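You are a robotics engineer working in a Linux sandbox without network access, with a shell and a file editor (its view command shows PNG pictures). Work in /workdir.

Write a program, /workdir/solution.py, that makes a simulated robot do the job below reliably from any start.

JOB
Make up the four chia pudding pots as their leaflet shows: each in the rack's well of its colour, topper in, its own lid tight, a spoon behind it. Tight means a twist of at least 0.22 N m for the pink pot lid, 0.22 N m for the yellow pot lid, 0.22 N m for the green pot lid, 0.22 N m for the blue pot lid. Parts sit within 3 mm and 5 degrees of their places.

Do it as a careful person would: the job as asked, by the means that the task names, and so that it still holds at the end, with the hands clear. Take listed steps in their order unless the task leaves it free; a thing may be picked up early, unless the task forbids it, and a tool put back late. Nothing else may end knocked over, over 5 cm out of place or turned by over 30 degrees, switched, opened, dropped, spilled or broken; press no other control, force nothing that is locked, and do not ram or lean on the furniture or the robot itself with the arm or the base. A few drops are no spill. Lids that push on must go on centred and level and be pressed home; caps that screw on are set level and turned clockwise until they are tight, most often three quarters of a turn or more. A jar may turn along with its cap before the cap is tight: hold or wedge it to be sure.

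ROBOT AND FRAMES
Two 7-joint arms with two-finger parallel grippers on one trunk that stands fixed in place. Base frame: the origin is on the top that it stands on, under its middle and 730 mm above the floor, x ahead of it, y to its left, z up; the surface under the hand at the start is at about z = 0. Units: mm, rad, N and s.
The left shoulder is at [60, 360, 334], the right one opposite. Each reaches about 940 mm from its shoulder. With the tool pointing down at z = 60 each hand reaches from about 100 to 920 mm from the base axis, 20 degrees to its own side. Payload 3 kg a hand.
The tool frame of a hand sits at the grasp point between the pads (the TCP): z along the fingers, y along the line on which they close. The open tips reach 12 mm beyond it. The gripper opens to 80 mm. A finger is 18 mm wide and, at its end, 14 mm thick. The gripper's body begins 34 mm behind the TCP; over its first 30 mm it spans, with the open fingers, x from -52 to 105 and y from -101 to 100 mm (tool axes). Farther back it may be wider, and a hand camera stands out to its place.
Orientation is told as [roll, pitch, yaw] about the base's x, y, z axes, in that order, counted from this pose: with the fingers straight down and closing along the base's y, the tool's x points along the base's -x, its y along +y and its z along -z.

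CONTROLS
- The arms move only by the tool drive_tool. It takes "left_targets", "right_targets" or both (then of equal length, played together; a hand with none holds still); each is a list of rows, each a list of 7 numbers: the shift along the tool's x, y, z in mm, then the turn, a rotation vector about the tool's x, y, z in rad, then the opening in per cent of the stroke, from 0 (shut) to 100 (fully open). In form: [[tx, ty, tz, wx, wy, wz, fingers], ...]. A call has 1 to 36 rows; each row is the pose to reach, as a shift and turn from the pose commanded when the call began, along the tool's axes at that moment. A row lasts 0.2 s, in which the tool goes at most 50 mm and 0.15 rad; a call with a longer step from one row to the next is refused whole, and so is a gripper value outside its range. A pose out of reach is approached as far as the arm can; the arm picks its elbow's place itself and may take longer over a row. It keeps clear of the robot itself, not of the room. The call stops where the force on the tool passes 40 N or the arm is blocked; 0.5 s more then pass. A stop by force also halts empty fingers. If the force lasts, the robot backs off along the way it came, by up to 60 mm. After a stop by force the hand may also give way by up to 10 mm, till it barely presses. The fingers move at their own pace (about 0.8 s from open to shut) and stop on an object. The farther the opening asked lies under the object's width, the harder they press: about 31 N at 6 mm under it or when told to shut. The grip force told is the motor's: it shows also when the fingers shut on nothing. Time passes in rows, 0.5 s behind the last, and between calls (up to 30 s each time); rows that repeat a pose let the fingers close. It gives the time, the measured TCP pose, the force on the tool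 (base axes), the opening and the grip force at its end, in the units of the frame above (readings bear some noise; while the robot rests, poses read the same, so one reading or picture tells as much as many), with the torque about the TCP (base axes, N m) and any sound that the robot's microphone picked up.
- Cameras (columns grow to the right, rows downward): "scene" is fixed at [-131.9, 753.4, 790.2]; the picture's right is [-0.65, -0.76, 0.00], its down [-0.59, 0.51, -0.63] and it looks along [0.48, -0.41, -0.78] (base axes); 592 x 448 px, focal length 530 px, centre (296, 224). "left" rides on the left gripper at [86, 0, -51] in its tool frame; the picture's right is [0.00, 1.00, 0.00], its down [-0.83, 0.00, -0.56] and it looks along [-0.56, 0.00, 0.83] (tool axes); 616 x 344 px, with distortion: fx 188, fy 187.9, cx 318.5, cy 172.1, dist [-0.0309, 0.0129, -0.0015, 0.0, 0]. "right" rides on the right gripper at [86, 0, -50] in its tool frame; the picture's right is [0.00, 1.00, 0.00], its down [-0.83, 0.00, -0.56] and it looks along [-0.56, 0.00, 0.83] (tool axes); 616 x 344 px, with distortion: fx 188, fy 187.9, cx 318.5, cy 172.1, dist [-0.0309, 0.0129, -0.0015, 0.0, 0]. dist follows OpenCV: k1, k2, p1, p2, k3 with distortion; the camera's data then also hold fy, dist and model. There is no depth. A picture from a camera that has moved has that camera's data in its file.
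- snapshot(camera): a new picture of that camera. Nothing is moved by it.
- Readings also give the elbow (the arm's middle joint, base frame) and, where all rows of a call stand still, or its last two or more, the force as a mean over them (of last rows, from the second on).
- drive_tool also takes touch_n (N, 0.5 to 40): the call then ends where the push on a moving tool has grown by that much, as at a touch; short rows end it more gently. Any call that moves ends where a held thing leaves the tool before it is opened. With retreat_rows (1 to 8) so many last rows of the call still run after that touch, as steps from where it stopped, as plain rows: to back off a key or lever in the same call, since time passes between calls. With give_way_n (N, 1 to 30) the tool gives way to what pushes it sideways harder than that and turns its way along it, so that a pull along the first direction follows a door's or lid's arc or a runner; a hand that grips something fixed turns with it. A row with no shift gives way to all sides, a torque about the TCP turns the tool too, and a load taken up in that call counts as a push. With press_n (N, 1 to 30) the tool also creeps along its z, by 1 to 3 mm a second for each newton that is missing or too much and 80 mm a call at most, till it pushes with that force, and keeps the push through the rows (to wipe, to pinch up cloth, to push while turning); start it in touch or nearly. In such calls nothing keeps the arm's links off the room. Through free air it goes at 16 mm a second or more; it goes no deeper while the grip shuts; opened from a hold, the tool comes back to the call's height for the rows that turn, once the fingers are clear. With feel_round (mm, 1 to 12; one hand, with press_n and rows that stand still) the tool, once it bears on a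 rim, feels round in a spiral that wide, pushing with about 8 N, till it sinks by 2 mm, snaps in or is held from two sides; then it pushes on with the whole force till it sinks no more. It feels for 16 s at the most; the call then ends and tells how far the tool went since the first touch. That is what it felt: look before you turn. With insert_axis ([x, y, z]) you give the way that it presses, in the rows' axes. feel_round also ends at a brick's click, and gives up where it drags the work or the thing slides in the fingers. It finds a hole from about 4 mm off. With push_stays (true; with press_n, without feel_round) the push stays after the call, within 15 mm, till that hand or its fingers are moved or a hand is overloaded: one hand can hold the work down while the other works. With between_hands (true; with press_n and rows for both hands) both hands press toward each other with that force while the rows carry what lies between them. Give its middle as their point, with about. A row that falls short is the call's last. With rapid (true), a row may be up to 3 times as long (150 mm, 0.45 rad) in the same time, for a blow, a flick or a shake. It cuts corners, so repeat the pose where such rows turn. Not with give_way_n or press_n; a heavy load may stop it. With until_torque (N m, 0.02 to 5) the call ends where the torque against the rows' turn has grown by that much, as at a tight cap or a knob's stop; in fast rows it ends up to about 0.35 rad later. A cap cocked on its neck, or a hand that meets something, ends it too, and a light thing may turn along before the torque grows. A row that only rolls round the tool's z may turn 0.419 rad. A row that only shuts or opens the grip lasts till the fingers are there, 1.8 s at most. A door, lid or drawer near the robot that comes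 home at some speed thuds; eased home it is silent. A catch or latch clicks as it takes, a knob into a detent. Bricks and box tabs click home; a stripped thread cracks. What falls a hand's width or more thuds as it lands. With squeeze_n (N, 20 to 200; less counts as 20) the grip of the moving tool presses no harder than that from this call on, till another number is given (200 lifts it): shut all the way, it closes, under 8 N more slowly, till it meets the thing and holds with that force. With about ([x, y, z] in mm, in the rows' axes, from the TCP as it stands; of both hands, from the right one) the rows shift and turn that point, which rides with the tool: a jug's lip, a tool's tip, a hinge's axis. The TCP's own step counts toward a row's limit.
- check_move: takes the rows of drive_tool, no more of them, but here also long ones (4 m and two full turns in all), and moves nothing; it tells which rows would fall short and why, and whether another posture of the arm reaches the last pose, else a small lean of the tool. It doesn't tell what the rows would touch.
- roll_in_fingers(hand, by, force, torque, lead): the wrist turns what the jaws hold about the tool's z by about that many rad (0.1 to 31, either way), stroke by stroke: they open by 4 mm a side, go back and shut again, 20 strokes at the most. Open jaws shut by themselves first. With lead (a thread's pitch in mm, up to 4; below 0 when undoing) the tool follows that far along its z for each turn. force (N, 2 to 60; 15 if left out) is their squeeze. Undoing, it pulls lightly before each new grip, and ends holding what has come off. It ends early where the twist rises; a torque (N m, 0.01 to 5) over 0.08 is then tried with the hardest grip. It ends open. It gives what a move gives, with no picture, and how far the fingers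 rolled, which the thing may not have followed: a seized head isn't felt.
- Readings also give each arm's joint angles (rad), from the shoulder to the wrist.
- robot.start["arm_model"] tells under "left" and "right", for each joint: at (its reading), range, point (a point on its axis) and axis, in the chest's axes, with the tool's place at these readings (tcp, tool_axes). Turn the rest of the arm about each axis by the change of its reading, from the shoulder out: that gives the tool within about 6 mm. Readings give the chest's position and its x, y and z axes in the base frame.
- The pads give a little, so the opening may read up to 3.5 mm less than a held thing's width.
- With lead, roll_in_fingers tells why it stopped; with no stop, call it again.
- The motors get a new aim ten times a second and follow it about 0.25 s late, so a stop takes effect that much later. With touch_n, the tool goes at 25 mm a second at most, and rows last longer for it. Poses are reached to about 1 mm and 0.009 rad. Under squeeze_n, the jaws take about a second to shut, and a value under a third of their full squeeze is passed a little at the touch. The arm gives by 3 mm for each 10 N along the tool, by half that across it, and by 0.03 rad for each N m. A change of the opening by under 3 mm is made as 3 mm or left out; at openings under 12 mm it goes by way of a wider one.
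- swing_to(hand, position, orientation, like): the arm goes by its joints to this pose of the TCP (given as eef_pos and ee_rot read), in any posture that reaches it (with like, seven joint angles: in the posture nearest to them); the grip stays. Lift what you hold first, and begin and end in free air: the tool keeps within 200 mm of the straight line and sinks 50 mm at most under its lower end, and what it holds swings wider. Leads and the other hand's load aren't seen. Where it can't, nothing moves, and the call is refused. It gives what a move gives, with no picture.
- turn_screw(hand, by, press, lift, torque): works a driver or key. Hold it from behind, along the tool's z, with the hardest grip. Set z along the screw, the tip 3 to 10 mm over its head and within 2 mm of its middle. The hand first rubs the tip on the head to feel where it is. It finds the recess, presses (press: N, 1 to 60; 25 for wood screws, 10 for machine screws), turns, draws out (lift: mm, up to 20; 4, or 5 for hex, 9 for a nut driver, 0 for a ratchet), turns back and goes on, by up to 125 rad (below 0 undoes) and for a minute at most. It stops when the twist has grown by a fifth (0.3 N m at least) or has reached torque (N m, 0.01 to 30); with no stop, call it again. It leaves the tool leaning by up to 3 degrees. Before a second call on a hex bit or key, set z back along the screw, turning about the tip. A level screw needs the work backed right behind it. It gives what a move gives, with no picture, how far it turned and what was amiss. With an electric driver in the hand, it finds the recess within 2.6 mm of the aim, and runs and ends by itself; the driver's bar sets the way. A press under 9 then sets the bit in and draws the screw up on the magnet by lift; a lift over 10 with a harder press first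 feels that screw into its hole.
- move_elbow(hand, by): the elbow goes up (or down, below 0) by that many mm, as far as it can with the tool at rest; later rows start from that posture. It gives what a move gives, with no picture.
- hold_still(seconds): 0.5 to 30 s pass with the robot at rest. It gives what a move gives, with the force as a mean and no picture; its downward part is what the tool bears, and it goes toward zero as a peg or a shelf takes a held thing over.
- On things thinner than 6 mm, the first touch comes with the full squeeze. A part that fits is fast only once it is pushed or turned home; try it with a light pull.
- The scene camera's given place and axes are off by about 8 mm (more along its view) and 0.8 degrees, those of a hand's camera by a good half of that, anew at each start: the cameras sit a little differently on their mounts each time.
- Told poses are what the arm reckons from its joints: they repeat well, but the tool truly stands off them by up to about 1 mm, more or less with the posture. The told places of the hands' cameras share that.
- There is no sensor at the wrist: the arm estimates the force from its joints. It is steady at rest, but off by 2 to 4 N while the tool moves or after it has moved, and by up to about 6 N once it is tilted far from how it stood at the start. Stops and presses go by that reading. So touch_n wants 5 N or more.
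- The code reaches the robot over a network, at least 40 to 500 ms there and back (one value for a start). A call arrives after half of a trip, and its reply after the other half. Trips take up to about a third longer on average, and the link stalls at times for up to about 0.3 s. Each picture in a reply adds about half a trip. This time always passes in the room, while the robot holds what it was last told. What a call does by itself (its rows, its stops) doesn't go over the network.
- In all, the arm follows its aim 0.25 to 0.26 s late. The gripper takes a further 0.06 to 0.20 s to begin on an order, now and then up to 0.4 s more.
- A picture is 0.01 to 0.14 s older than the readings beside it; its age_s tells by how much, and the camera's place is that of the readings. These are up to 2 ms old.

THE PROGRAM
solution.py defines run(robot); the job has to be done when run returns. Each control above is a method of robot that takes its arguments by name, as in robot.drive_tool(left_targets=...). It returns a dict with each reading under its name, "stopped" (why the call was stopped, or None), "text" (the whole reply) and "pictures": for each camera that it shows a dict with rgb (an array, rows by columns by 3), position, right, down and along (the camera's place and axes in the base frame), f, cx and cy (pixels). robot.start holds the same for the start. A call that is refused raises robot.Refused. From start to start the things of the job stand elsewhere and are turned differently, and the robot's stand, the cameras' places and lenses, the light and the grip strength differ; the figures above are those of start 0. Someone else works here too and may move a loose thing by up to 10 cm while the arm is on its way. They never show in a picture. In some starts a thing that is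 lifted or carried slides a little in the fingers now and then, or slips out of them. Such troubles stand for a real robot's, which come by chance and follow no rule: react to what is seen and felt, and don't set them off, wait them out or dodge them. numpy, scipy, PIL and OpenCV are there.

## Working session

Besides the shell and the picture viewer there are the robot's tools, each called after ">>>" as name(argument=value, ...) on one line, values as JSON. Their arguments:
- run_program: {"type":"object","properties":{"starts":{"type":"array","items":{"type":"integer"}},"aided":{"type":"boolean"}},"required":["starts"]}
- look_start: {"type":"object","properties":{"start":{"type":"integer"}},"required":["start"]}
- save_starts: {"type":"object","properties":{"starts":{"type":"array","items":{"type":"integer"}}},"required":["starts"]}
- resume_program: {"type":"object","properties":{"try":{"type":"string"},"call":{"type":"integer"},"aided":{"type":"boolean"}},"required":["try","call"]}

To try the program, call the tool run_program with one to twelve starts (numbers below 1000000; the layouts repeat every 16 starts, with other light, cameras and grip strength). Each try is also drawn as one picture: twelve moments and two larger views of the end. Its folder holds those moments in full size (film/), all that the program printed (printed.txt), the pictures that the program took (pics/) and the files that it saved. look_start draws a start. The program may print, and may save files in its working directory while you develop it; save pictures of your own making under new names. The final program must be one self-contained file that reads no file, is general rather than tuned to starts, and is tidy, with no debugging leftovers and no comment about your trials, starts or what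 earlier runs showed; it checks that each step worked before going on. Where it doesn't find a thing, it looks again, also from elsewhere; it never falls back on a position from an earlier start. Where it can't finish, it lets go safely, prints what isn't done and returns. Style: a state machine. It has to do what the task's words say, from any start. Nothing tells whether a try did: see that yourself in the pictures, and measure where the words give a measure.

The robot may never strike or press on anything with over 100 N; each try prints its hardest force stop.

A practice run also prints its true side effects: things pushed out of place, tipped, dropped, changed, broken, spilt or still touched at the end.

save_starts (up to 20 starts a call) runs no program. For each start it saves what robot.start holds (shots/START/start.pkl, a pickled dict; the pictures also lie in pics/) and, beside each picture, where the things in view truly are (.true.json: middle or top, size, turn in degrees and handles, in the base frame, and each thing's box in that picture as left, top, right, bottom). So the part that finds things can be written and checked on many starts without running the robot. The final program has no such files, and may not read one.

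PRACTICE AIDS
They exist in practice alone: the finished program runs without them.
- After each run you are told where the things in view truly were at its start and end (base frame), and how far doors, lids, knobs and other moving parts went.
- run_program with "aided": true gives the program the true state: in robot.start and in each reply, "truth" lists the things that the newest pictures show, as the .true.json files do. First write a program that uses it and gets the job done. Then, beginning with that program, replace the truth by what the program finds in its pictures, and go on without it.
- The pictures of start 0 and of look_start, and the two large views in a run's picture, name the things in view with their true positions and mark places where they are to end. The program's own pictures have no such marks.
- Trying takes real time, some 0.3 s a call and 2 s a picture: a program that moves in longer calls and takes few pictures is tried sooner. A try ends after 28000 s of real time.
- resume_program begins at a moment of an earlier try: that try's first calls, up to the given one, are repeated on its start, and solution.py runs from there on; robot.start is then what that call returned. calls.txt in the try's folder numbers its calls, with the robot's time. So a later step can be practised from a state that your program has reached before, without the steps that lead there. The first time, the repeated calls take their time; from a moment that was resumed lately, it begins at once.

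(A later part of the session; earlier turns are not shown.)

```bash
cd /workdir; sed -n '/^STATE/,$p' runs/021_start1001/log.txt | grep -v "check\|fit near\| pic " | cut -c1-150 | sed 's/  */ /g' | awk '/^#/ && !/touch|press|STOP/ {next} {print}' | head -150
```

```text
STATE 25
== fetch pink pot in its well
 plan_grip left [393.5 55.2 0. ] cost 6 yaw 290 lean 16
 fit pink pot [392. 55.8 0. ] d [-1.5 0.6 0. ] tilt 0.0 sup 0.86 n 55
#32 l8 t126 [392.3 56.1 63.7] [-70.1 15.9] F [-1.2 0.8 1.4] Mz 0.14 w72.0 touch_n=7.0
== insert pink pot in its well
 fit pink pot [306.7 479.6 64. ] d [-0.8 0.2 -0.6] tilt 0.3 sup 0.86 n 50
 measure_load [-17.2 0.4 62.2] lean 15.3
 fit rack [321.8 349.9 0.1] d [-1.7 -0.1 0.1] tilt 0.0 sup 0.89 n 196
 aim [306.2 478.6 6.3]
#39 l7 t143 [306.2 478.4 70.3] [30.1 15.1] F [ 0.7 1.1 -1.8] Mz 0.07 w53.2 touch_n=7.0 STOP stopped in row 7 (left hand): the force on the tool chan
 short_of -0.6
STATE 41
== fetch yellow pot in its well
 plan_grip left [472.5 572.5 0. ] cost 11 yaw 90 lean 24
 fit yellow pot [472. 571.3 0. ] d [-0.4 -1.2 0. ] tilt 0.0 sup 0.89 n 55
#46 l8 t158 [472.6 570.7 64.9] [90.1 23.8] F [-0.1 1.8 0.3] Mz 0.11 w72.0 touch_n=7.0
== insert yellow pot in its well
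 fit yellow pot [306.6 392.8 66.3] d [ 0.5 -0.5 0.4] tilt 0.3 sup 0.84 n 47
 measure_load [-26.5 -0.4 58.8] lean 23.6
 fit rack [321.8 350.1 -0.4] d [ 0. 0.1 -0.4] tilt 0.0 sup 0.97 n 179
 aim [306.5 392.8 6.1]
#53 l7 t172 [305.5 392.8 71. ] [50.2 23.4] F [ 1.9 1.5 -0.8] Mz -0.06 w53.4 touch_n=7.0 STOP stopped in row 7 (left hand): the force on the tool cha
 short_of 0.5
STATE 55
== fetch green pot in its well
 plan_grip left [327. 662.4 0. ] cost 9 yaw 50 lean 24
 fit green pot [326.1 660.9 0. ] d [-0.8 -1.5 0. ] tilt 0.0 sup 0.74 n 46
#60 l8 t187 [326.5 661.2 64.5] [49.9 24.2] F [0.6 0.7 1.5] Mz 0.02 w72.0 touch_n=7.0
== insert green pot in its well
 fit green pot [304.4 306.1 65.3] d [-0.2 -0.1 0.4] tilt 0.0 sup 0.83 n 45
 measure_load [-25.9 -0.1 58.8] lean 24.0
 fit rack [320.8 350.2 0.1] d [-1. 0.1 0.1] tilt 0.0 sup 0.76 n 182
 aim [305.8 307.3 6.6]
#66 l6 t200 [306.6 308.1 70.4] [-39.9 23.8] F [-0.1 1. 0.4] Mz 0.11 w53.4 touch_n=7.0 STOP stopped in row 6 (left hand): the force on the tool ch
 short_of -0.5
STATE 68
== fetch blue pot in its well
 plan_grip right [492.3 147.5 0. ] cost 0 yaw 50 lean 0
 fit blue pot [493.1 148. 0. ] d [0.8 0.6 0. ] tilt 0.0 sup 0.90 n 56
#75 r8 t227 [493.3 147.9 62.3] [50.1 -0.1] F [-0.3 -0.4 0.4] Mz -0.08 w72.0 touch_n=7.0
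== insert blue pot in its well
 fit blue pot [307.7 220.1 64.2] d [-0.4 -0.1 0.8] tilt 0.6 sup 0.95 n 59
 measure_load [ 0.3 0.2 61.8] lean -0.4
 fit rack [322.5 349.7 0. ] d [ 1.7 -0.5 0. ] tilt 0.0 sup 0.98 n 49
 aim [308. 220.6 6. ]
#81 r7 t239 [308.6 221. 68.5] [70.1 -0.4] F [0.3 3.1 0.1] Mz 0.04 w53.6 touch_n=7.0 STOP stopped in row 7 (right hand): the force on the tool change
 short_of 0.7
STATE 83
== fetch topper in the pink pot
 plan_grip left [321.3 571.7 0. ] cost 6 yaw 60 lean 16
 fit strawberry topper [319.7 571. 0. ] d [-1.6 -0.7 0. ] tilt 0.0 sup 1.00 n 72
#90 l8 t265 [320.1 571.3 27.9] [60.1 16.1] F [-0.2 1.9 1.3] Mz 0.12 w70.0 touch_n=7.0
== insert topper in the pink pot
 fit strawberry topper [306.3 478. 129.9] d [-1.1 -1. 2.2] tilt 2.0 sup 0.73 n 35
 measure_load [-5.3 0. 25.4] lean 18.4
 fit rack [321.1 349.9 0.4] d [-1.5 0.2 0.4] tilt 0.0 sup 0.69 n 278
 aim [305. 478.5 72.1]
#98 l6 t279 [307.6 480.2 100. ] [30.2 18.5] F [-0.3 1.2 0.5] Mz -0.05 w50.2 touch_n=7.0 STOP stopped in row 5 (left hand): the force on the tool cha
 short_of 2.1
STATE 100
== fetch topper in the yellow pot
 plan_grip left [331.5 135.4 0. ] cost 9 yaw 290 lean 24
 fit granola topper [330.2 136.1 0. ] d [-1.3 0.6 0. ] tilt 0.0 sup 1.00 n 72
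#105 l8 t298 [330.6 136.9 28.1] [-70. 24.] F [-1. 0.5 1.8] Mz 0.02 w70.0 touch_n=7.0
== insert topper in the yellow pot
 fit granola topper [306.3 392.7 129.1] d [-0.5 0.4 0.3] tilt 0.0 sup 0.49 n 24
 fit granola topper [304.8 392.1 130.7] d [-1.9 -0.3 5.9] tilt 3.0 sup 0.43 n 21
 fit granola topper [306.7 391.9 118.3] d [-0.1 -0.5 -2.5] tilt 0.8 sup 0.18 n 10
 fit granola topper [306.4 392.1 114.7] d [-0.4 -0.3 -2.1] tilt 0.3 sup 0.15 n 9
 measure_load [-11.7 -0.1 25.4] lean 24.1
 fit rack [321. 349.9 1. ] d [-0. -0. 1.] tilt 0.0 sup 0.65 n 241
 aim [305.8 393.1 72.6]
#111 l6 t312 [305.4 393.4 99.4] [30. 24.1] F [1.1 0.3 1. ] Mz 0.02 w50.2 touch_n=7.0 STOP stopped in row 6 (left hand): the force on the tool change
 short_of -1.2
STATE 113
== fetch topper in the green pot
 plan_grip right [ 95.3 102.8 0. ] cost 0 yaw 90 lean 0
 fit strawberry topper [ 95.7 103.3 0. ] d [0.4 0.5 0. ] tilt 0.0 sup 1.00 n 72
#120 r8 t338 [ 95.4 103.2 25.8] [89.9 -0.1] F [-0.4 0.7 0.3] Mz 0.03 w70.0 touch_n=7.0
== insert topper in the green pot
 fit strawberry topper [307.2 306.9 129.1] d [-0.4 0.8 0.6] tilt 0.4 sup 0.68 n 30
 fit strawberry topper [307.1 304.8 129.2] d [-0.6 -1.3 4.7] tilt 4.1 sup 0.49 n 22
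 fit strawberry topper [308.5 305.9 120. ] d [ 0.8 -0.2 -0.5] tilt 0.7 sup 0.22 n 11
 fit strawberry topper [309.1 306.2 115.7] d [ 1.5 0.1 -0.8] tilt 0.9 sup 0.20 n 11
 measure_load [-0.6 0.5 25.2] lean 0.3
 fit rack [323.1 350.5 0.5] d [2.1 0.6 0.5] tilt 0.0 sup 0.80 n 184
 aim [308.1 307.7 71.5]
#126 r6 t350 [308.7 307.5 97.1] [69.9 0.3] F [-0.2 -0.1 1.1] Mz 0.05 w50.2 touch_n=7.0 STOP stopped in row 6 (right hand): the force on the tool ch
 short_of 0.3
STATE 128
== fetch topper in the blue pot
 plan_grip left [159.6 509.4 0. ] cost 14 yaw 60 lean 40
 fit granola topper [160. 509. 0.] d [ 0.4 -0.5 0. ] tilt 0.0 sup 1.00 n 72
#135 l8 t375 [159.9 508.7 29.3] [59.8 39.9] F [ 0.3 0.7 -0.8] Mz -0.19 w70.0 touch_n=7.0
== insert topper in the blue pot
 fit granola topper [306.9 220.1 130.2] d [ 0.6 -0.7 0.6] tilt 0.0 sup 0.74 n 37
 measure_load [-19.4 -0.1 21.1] lean 40.6
 fit rack [320.7 350.3 0.6] d [-2.4 -0.2 0.6] tilt 0.0 sup 0.58 n 386
 aim [306.5 221.1 72.4]
#142 l6 t392 [306. 221.4 100.5] [-40. 40.4] F [1. 0.3 3.3] Mz 0.06 w50.2 touch_n=7.0 STOP stopped in row 6 (left hand): the force on the tool chan
 short_of -0.5
STATE 144
== fetch pink lid on
 plan_grip left [176.7 627.9 0. ] cost 6 yaw 70 lean 16
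 fit pink lid [175.5 627.2 0. ] d [-1.2 -0.7 0. ] tilt 0.0 sup 0.79 n 90
#149 l8 t407 [175.6 627. 20.7] [69.9 15.9] F [-0.2 0.7 0.5] Mz 0.08 w80.0 touch_n=7.0
== insert pink lid on
 fit pink lid [305.4 479.8 141. ] d [ 0.1 -0.2 0.2] tilt 0.0 sup 0.68 n 78
 fit pink lid [305.4 479.8 141. ] d [ 0.1 -0.2 4.2] tilt 0.0 sup 0.71 n 81
 measure_load [-5.8 -0. 19.7] lean 16.2
 fit rack [321.7 350. 0.2] d [ 1. -0.4 0.2] tilt 0.0 sup 0.49 n 256
 aim [306.2 479.4 77.3]
#157 l8 t421 [305.6 479. 116.9] [39.6 15.8] F [-0.6 0.7 0.1] Mz 0.09 w58.4 touch_n=7.0 STOP stopped in row 3 (left hand): the force on the tool cha
 short_of 19.1
#158 l2 t440 [307.1 481.4 98.2] [39.4 16.6] F [-4.4 -2.3 10.7] Mz -0.03 w58.4 press_n=10.0 feel_round=3
 []
 short_of 0.4
STATE 161
== tighten pink lid tight
STATE 161
== fetch yellow lid on
 plan_grip right [183.6 216. 0. ] cost 8 yaw 10 lean 8
 fit yellow lid [184.4 216.5 0. ] d [0.8 0.5 0. ] tilt 0.0 sup 0.85 n 126
#170 r8 t468 [184.5 216.4 19.3] [9.9 7.9] F [-1.5 0.3 0.4] Mz 0.04 w80.0 touch_n=7.0
== insert yellow lid on
 fit yellow lid [234.5 286.6 123.2] d [-0.2 0.1 -0.2] tilt 0.0 sup 0.81 n 87
 measure_load [-2.7 0.3 19.3] lean 8.2
 fit rack [322.5 351.4 0.5] d [0.7 1.5 0.5] tilt 0.0 sup 0.61 n 250
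 aim [308.1 395. 77.1]
#179 r33 t484 [233.3 287.7 142.4] [99.8 8. ] F [ 0.2 0.4 -0.6] Mz 0.14 w58.2 touch_n=7.0
 short_of 45.7
#180 r2 t497 [233.1 288.1 111.7] [99.8 8. ] F [-1.3 0.3 0. ] Mz 0.09 w58.2 press_n=10.0 feel_round=3
 []
 short_of 17.8
#182 r2 t512 [233.4 288.1 112.9] [99.8 8. ] F [-1.1 0.1 0.2] Mz -0.05 w58.2 press_n=10.0 feel_round=3
 []
 short_of 17.5
#184 r2 t526 [233.1 287.9 112.7] [99.8 8. ] F [ 0.1 0. -0.2] Mz -0.01 w58.2 press_n=10.0 feel_round=3
 []
 short_of 17.9
 fit yellow lid [234.5 287.1 95.2] d [-0. 0. -0.] tilt 0.0 sup 0.81 n 88
 measure_load [-2.7 0.3 19.3] lean 8.2
 fit rack [322.8 351.4 0.2] d [0.3 0. 0.2] tilt 0.0 sup 0.49 n 201
 aim [308.3 394.8 77.3]
#192 r31 t536 [233.4 288. 114.5] [99.8 8. ] F [-1. -0.9 0. ] Mz -0.04 w58.2 touch_n=7.0
 short_of 17.7
#193 r2 t549 [233.3 287.8 109.7] [99.8 8. ] F [-1. 0.6 1.2] Mz 0.06 w58.2 press_n=10.0 feel_round=3
 []
 short_of 15.6
```

```bash
cd /workdir; grep -n -A12 "^#170" runs/021_start1001/log.txt | cut -c1-170; grep "check" runs/021_start1001/log.txt | cut -c1-300; ls runs/021_start1001/film | head -20
```

```text
302:#170 r8 t468 [184.5 216.4  19.3] [9.9 7.9] F [-1.5  0.3  0.4] Mz 0.04 w80.0 touch_n=7.0
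303-#171 r2 t470 [184.6 216.4  19.3] [9.9 7.9] F [-1.7  0.3  0.5] Mz 0.03 w58.2
304-#172 r4 t472 [193.8 218.2 113.1] [9.9 8.2] F [-2.7 -0.6  0.7] Mz 0.02 w58.2
305-== insert yellow lid on
306-#173 r36 t477 [233.3 287.6 142.4] [99.7  8. ] F [-0.7  0.   0.1] Mz 0.20 w58.2
307-#174 r22 t479 [233.3 287.7 142.4] [99.8  8. ] F [ 0.1  0.2 -0.5] Mz 0.13 w58.2
308-#175 pic 29
309-   fit yellow lid [234.5 286.6 123.2] d [-0.2  0.1 -0.2] tilt 0.0 sup 0.81 n 87
310-   measure_load [-2.7  0.3 19.3] lean 8.2
311-   fit rack [322.5 351.4   0.5] d [0.7 1.5 0.5] tilt 0.0 sup 0.61 n 250
312-   fit near [322.9 352.    0.1] d [ 0.5  0.6 -0.3] tilt 0.0 sup 0.57 n 67
313-   aim [308.1 395.   77.1]
314-#176 r20 t481 [233.3 287.7 142.4] [99.8  8. ] F [ 0.3  0.2 -0.4] Mz 0.14 w58.2
#163 check right hand would fall short: row 22, 23 (row 22: the arm would meet the robot's body; short by 6.0 mm and 0.0 rad; no clear posture reaches the last pose from here; it does with the tool turned by [0.035, 0.524, -0.052] rad about the base axes)
#164 check right hand would fall short: row 20, 21, 22, 23 (row 20: the arm would meet the other arm; short by 33.0 mm and 2.793 rad; another posture of the arm reaches the last pose)
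00_0s.png
01_39s.png
02_57s.png
03_109s.png
04_144s.png
05_181s.png
06_220s.png
07_282s.png
08_350s.png
09_440s.png
10_526s.png
11_641s.png
```

View /workdir/runs/021_start1001/film.png

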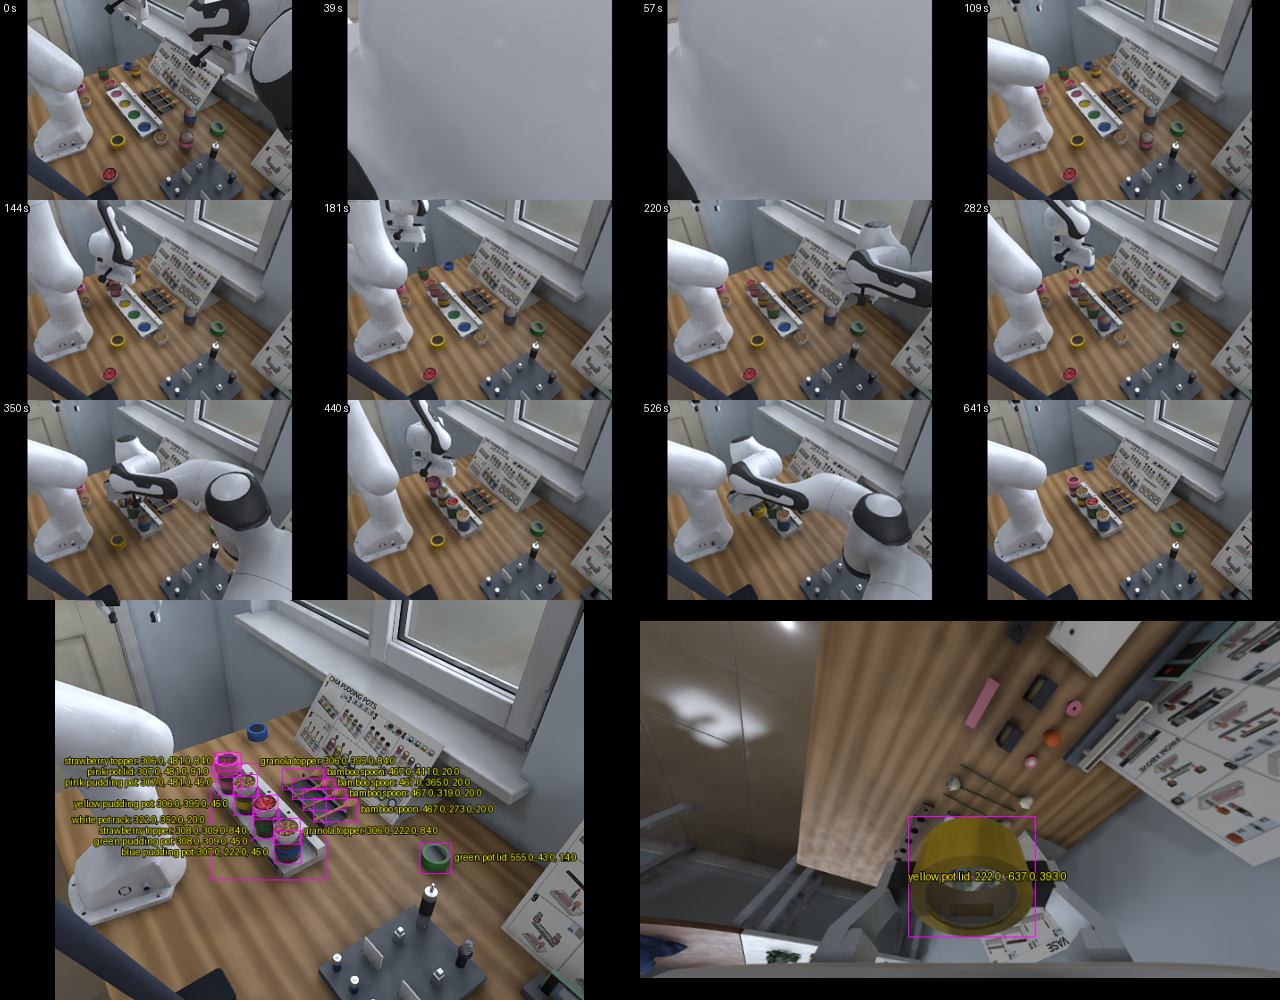

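```bash
cd /workdir && ls && wc -l src/*.py && cat build.sh res.sh && cat src/a_geom.py src/b_arm.py
```

```text
build.sh
dev
exp
mont.py
pics
pm.py
res.sh
runs
sh.sh
shots
solution.py
src
start0
v
   78 src/a_geom.py
  167 src/b_arm.py
  267 src/c_sight.py
  311 src/d_shapes.py
  221 src/e_room.py
  397 src/f_job.py
 1441 total
#!/bin/bash
# build.sh [experiment files]
cd /workdir; cat src/*.py "$@" > solution.py; python3 -c "import ast;ast.parse(open('/workdir/solution.py').read())"
#!/bin/bash
# res.sh rundir call [experiment files]
cd /workdir; python3 -c "
import pickle; S=pickle.load(open('$1/states.pkl','rb')); open('exp/blob.py','w').write('BLOBCALL=$2\nBLOB=%r\n'%S[$2])"; shift; shift; ./build.sh exp/trace.py exp/blob.py "$@"
"""Make up four chia pudding pots: pots into the rack, toppers in, lids tight, spoons behind.

Units are mm, rad and N, in the robot's base frame. A hand's orientation is given as a yaw about
the vertical and a lean about its closing axis (above 0 the fingers point to the camera's side).
"""
import math
from dataclasses import dataclass
from enum import Enum, auto

import cv2
import numpy as np
from scipy import ndimage
from scipy.spatial.transform import Rotation

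rad = math.radians
UP = np.array([0.0, 0.0, 1.0])
FINGERS_DOWN = np.diag([-1.0, 1.0, -1.0])


class Trouble(Exception):
    """A step did not work; the text says how."""


# ---------------------------------------------------------------------------------------------
# Geometry
# ---------------------------------------------------------------------------------------------

def vec(*values):
    return np.array(values, float)


def at_height(point, z):
    return vec(point[0], point[1], z)


def norm(v):
    return float(np.linalg.norm(v))


def unit(v):
    return v / max(norm(v), 1e-9)


def wrap(angle):
    return (angle + math.pi) % math.tau - math.pi


def heading(angle):
    return vec(math.cos(angle), math.sin(angle), 0.0)


def rot_z(a):
    c, s = math.cos(a), math.sin(a)
    return np.array([[c, -s, 0], [s, c, 0], [0, 0, 1]])


def rot_y(a):
    c, s = math.cos(a), math.sin(a)
    return np.array([[c, 0, s], [0, 1, 0], [-s, 0, c]])


def rot_vec(w):
    return Rotation.from_rotvec(w).as_matrix()


def turn_between(a, b):
    """The rotation vector, in the axes of a, that turns orientation a into b."""
    return Rotation.from_matrix(a.T @ b).as_rotvec()


def attitude(yaw, lean=0.0):
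    return rot_z(yaw) @ rot_y(lean) @ FINGERS_DOWN


def yaw_and_lean(axes):
    yaw = math.atan2(-axes[0, 1], axes[1, 1])
    return yaw, math.atan2(-axes[:, 2] @ heading(yaw), -axes[2, 2])


# ---------------------------------------------------------------------------------------------
# Arms
# ---------------------------------------------------------------------------------------------

UPPER_ARM, FOREARM, FOREARM_BEND = 326.6, 392.8, 0.2116
WRIST_TO_TCP, WRIST_OFFSET = 207.0, 88.0
WRIST_NEAREST, WRIST_FARTHEST = 209.0, 705.0
ROLL_RANGE = (-3.45, 1.9)
ROW_SHIFT, ROW_TURN, ROWS_PER_CALL = 40.0, 0.13, 36
FULL_OPENING, TOUCH, STIFFNESS = 80.0, 7.0, 2.6

# A finger in two parts, as corners (outward from the pad's face, along the tool's z).
FINGER_PARTS = (((0, 13), (15, 13), (0, -10), (15, -10)), ((3, -8), (16, -6), (28, -21), (28, -37), (12, -37)))


def straight(start, end, shift=ROW_SHIFT):
    """The poses, a row apart, that lead from one (point, axes) pose to another."""
    (p0, a0), (p1, a1) = start, end
    w = turn_between(a0, a1)
    n = max(1, math.ceil(norm(p1 - p0) / shift), math.ceil(norm(w) / ROW_TURN))
    return [(p0 + (p1 - p0) * k / n, a0 @ rot_vec(w * k / n)) for k in range(1, n + 1)]


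class Arm:
    """One arm: its last readings, what it can reach, and its moves."""

    def __init__(self, robot, side):
        self.robot, self.side = robot, side
        self.readings = robot.start
        self.shoulder = vec(*robot.start["chest position"]) + robot.start["arm_model"][side]["point"][0]
        self.outward = 1 if side == "left" else -1
        self.opening = self.width
        self.camera = Camera(self)

    def read(self, name):
        return np.array(self.readings[f"{self.side}_{name}"], float)

    @property
    def place(self):
        return self.read("eef_pos")

    @property
    def axes(self):
        return Rotation.from_euler("xyz", self.read("ee_rot")).as_matrix() @ FINGERS_DOWN

    @property
    def width(self):
        return float(self.read("grip_width"))

    @property
    def force(self):
        return self.read("ft_force")

    def bearing(self, point):
        return math.atan2(point[1] - self.shoulder[1], point[0] - self.shoulder[0])

    def radius(self, point):
        return norm(point[:2] - self.shoulder[:2])

    def swivel(self, point, yaw):
        """The yaw relative to the arm's bearing, on the turn that the last joint can make."""
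        middle = self.outward * sum(ROLL_RANGE) / 2
        return middle + wrap(yaw - self.bearing(point) - middle)

    def margin(self, point, axes):
        """How far inside the reach a pose lies with the elbow up, in mm; below 0 it is outside."""
        along = axes[:, 2]
        flange = point - WRIST_TO_TCP * along - self.shoulder
        forearm = ahead = unit(at_height(flange, 0))
        for _ in range(4):
            offset = unit(forearm - (forearm @ along) * along)
            offset *= math.copysign(1, offset @ np.cross(along, np.cross(UP, ahead)))
            wrist = flange - WRIST_OFFSET * offset
            span = norm(wrist)
            cosine = (FOREARM ** 2 + span ** 2 - UPPER_ARM ** 2) / (2 * FOREARM * span)
            dip = math.acos(np.clip(cosine, -1, 1)) - FOREARM_BEND - math.asin(wrist[2] / span)
            forearm = math.cos(dip) * unit(at_height(wrist, 0)) - math.sin(dip) * UP
        roll = self.outward * math.atan2(-offset @ axes[:, 1], -offset @ axes[:, 0])
        middle, half = sum(ROLL_RANGE) / 2, (ROLL_RANGE[1] - ROLL_RANGE[0]) / 2
        bend = math.atan2(forearm @ offset, forearm @ along)
        return min(span - WRIST_NEAREST, WRIST_FARTHEST - span,
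                   100 * (half - abs(wrap(roll - middle))), 100 * (bend + 0.4), 100 * (2.95 - bend))

    def within_reach(self, point, axes):
        """The point, moved along its radius toward the middle of the reach as far as needed."""
        step = heading(self.bearing(point)) * math.copysign(6, 500 - self.radius(point))
        tries = [point + k * step for k in range(40)]
        return next((moved for moved in tries if self.margin(moved, axes) > 4), point)

    def arc(self, point, yaw, lean, height):
        """Poses that lead up to a height, round the shoulder, and down to a point."""
        place = self.place
        yaw0, lean0 = yaw_and_lean(self.axes)
        roll = self.outward * self.read("joint angles")[6]
        swivel0 = roll + wrap(yaw0 - self.bearing(place) - roll)
        start = vec(self.bearing(place), self.radius(place), max(height, place[2]), swivel0, lean0)
        end = vec(self.bearing(point), self.radius(point), max(height, point[2]), self.swivel(point, yaw), lean)
        level = []
        for bearing, radius, z, swivel, tilt in np.linspace(start, end, 41):
            axes = attitude(bearing + swivel, tilt)
            level.append((self.within_reach(at_height(self.shoulder + radius * heading(bearing), z), axes), axes))
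        across = level[:1]
        for pose, following in zip(level[1:], level[2:] + [None]):
            if following is None or len(straight(across[-1], following)) > 1:
                across += straight(across[-1], pose)
        return straight((place, self.axes), level[0]), across[1:], straight(level[-1], (point, attitude(yaw, lean)))

    def rows(self, poses):
        place, axes = self.place, self.axes
        percent = float(np.clip(100 * self.opening / FULL_OPENING, 0, 100))
        rows = [[*map(float, axes.T @ (p - place)), *map(float, turn_between(axes, a)), percent] for p, a in poses]
        return {f"{self.side}_targets": rows}

    def can_follow(self, poses):
        some = poses[::-math.ceil(len(poses) / ROWS_PER_CALL)][::-1]
        return "fall short" not in self.robot.check_move(**self.rows(some))["text"]

    def send(self, poses, **options):
        self.readings = self.robot.drive_tool(**self.rows(poses), **options)
        return self.readings["stopped"]

    def follow(self, poses, **options):
        """Go through (point, axes) poses. Gives the reason if the arm was stopped on the way."""
        left = [row for pair in zip(poses, poses[1:] + poses[-1:]) for row in straight(*pair)]
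        left.insert(0, poses[0])
        while left:
            left = straight((self.place, self.axes), left[0]) + left[1:]
            stopped = self.send(left[:ROWS_PER_CALL], **options)
            if stopped:
                return stopped
            left = left[ROWS_PER_CALL:]
        return None

    def move(self, poses):
        stopped = self.follow(poses)
        if stopped:
            raise Trouble(f"the {self.side} arm was stopped on its way ({stopped})")

    def move_to(self, point, axes=None):
        self.move([(point, self.axes if axes is None else axes)])

    def settle_at(self, point, axes):
        for _ in range(3):
            self.move_to(point, axes)
            if norm((self.place - point)[:2]) < 0.35 and norm(turn_between(self.axes, axes)) < 0.008:
                break

    def feel_to(self, point, axes, touch=TOUCH):
        """Go gently toward a point. Tells whether something was met on the way."""
        return bool(self.follow(straight((self.place, self.axes), (point, axes), 4.5), touch_n=touch))

    def stay(self, rows, **options):
        return self.send([(self.place, self.axes)] * rows, **options)

    def downward(self):
        return [float(value) for value in self.axes.T @ -UP]

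    def ease_off(self, push):
        """Take back the way by which the arm has given under a downward push."""
        self.move_to(self.place + push / STIFFNESS * UP)

    def set_opening(self, opening):
        self.opening = opening
        self.stay(2)
```

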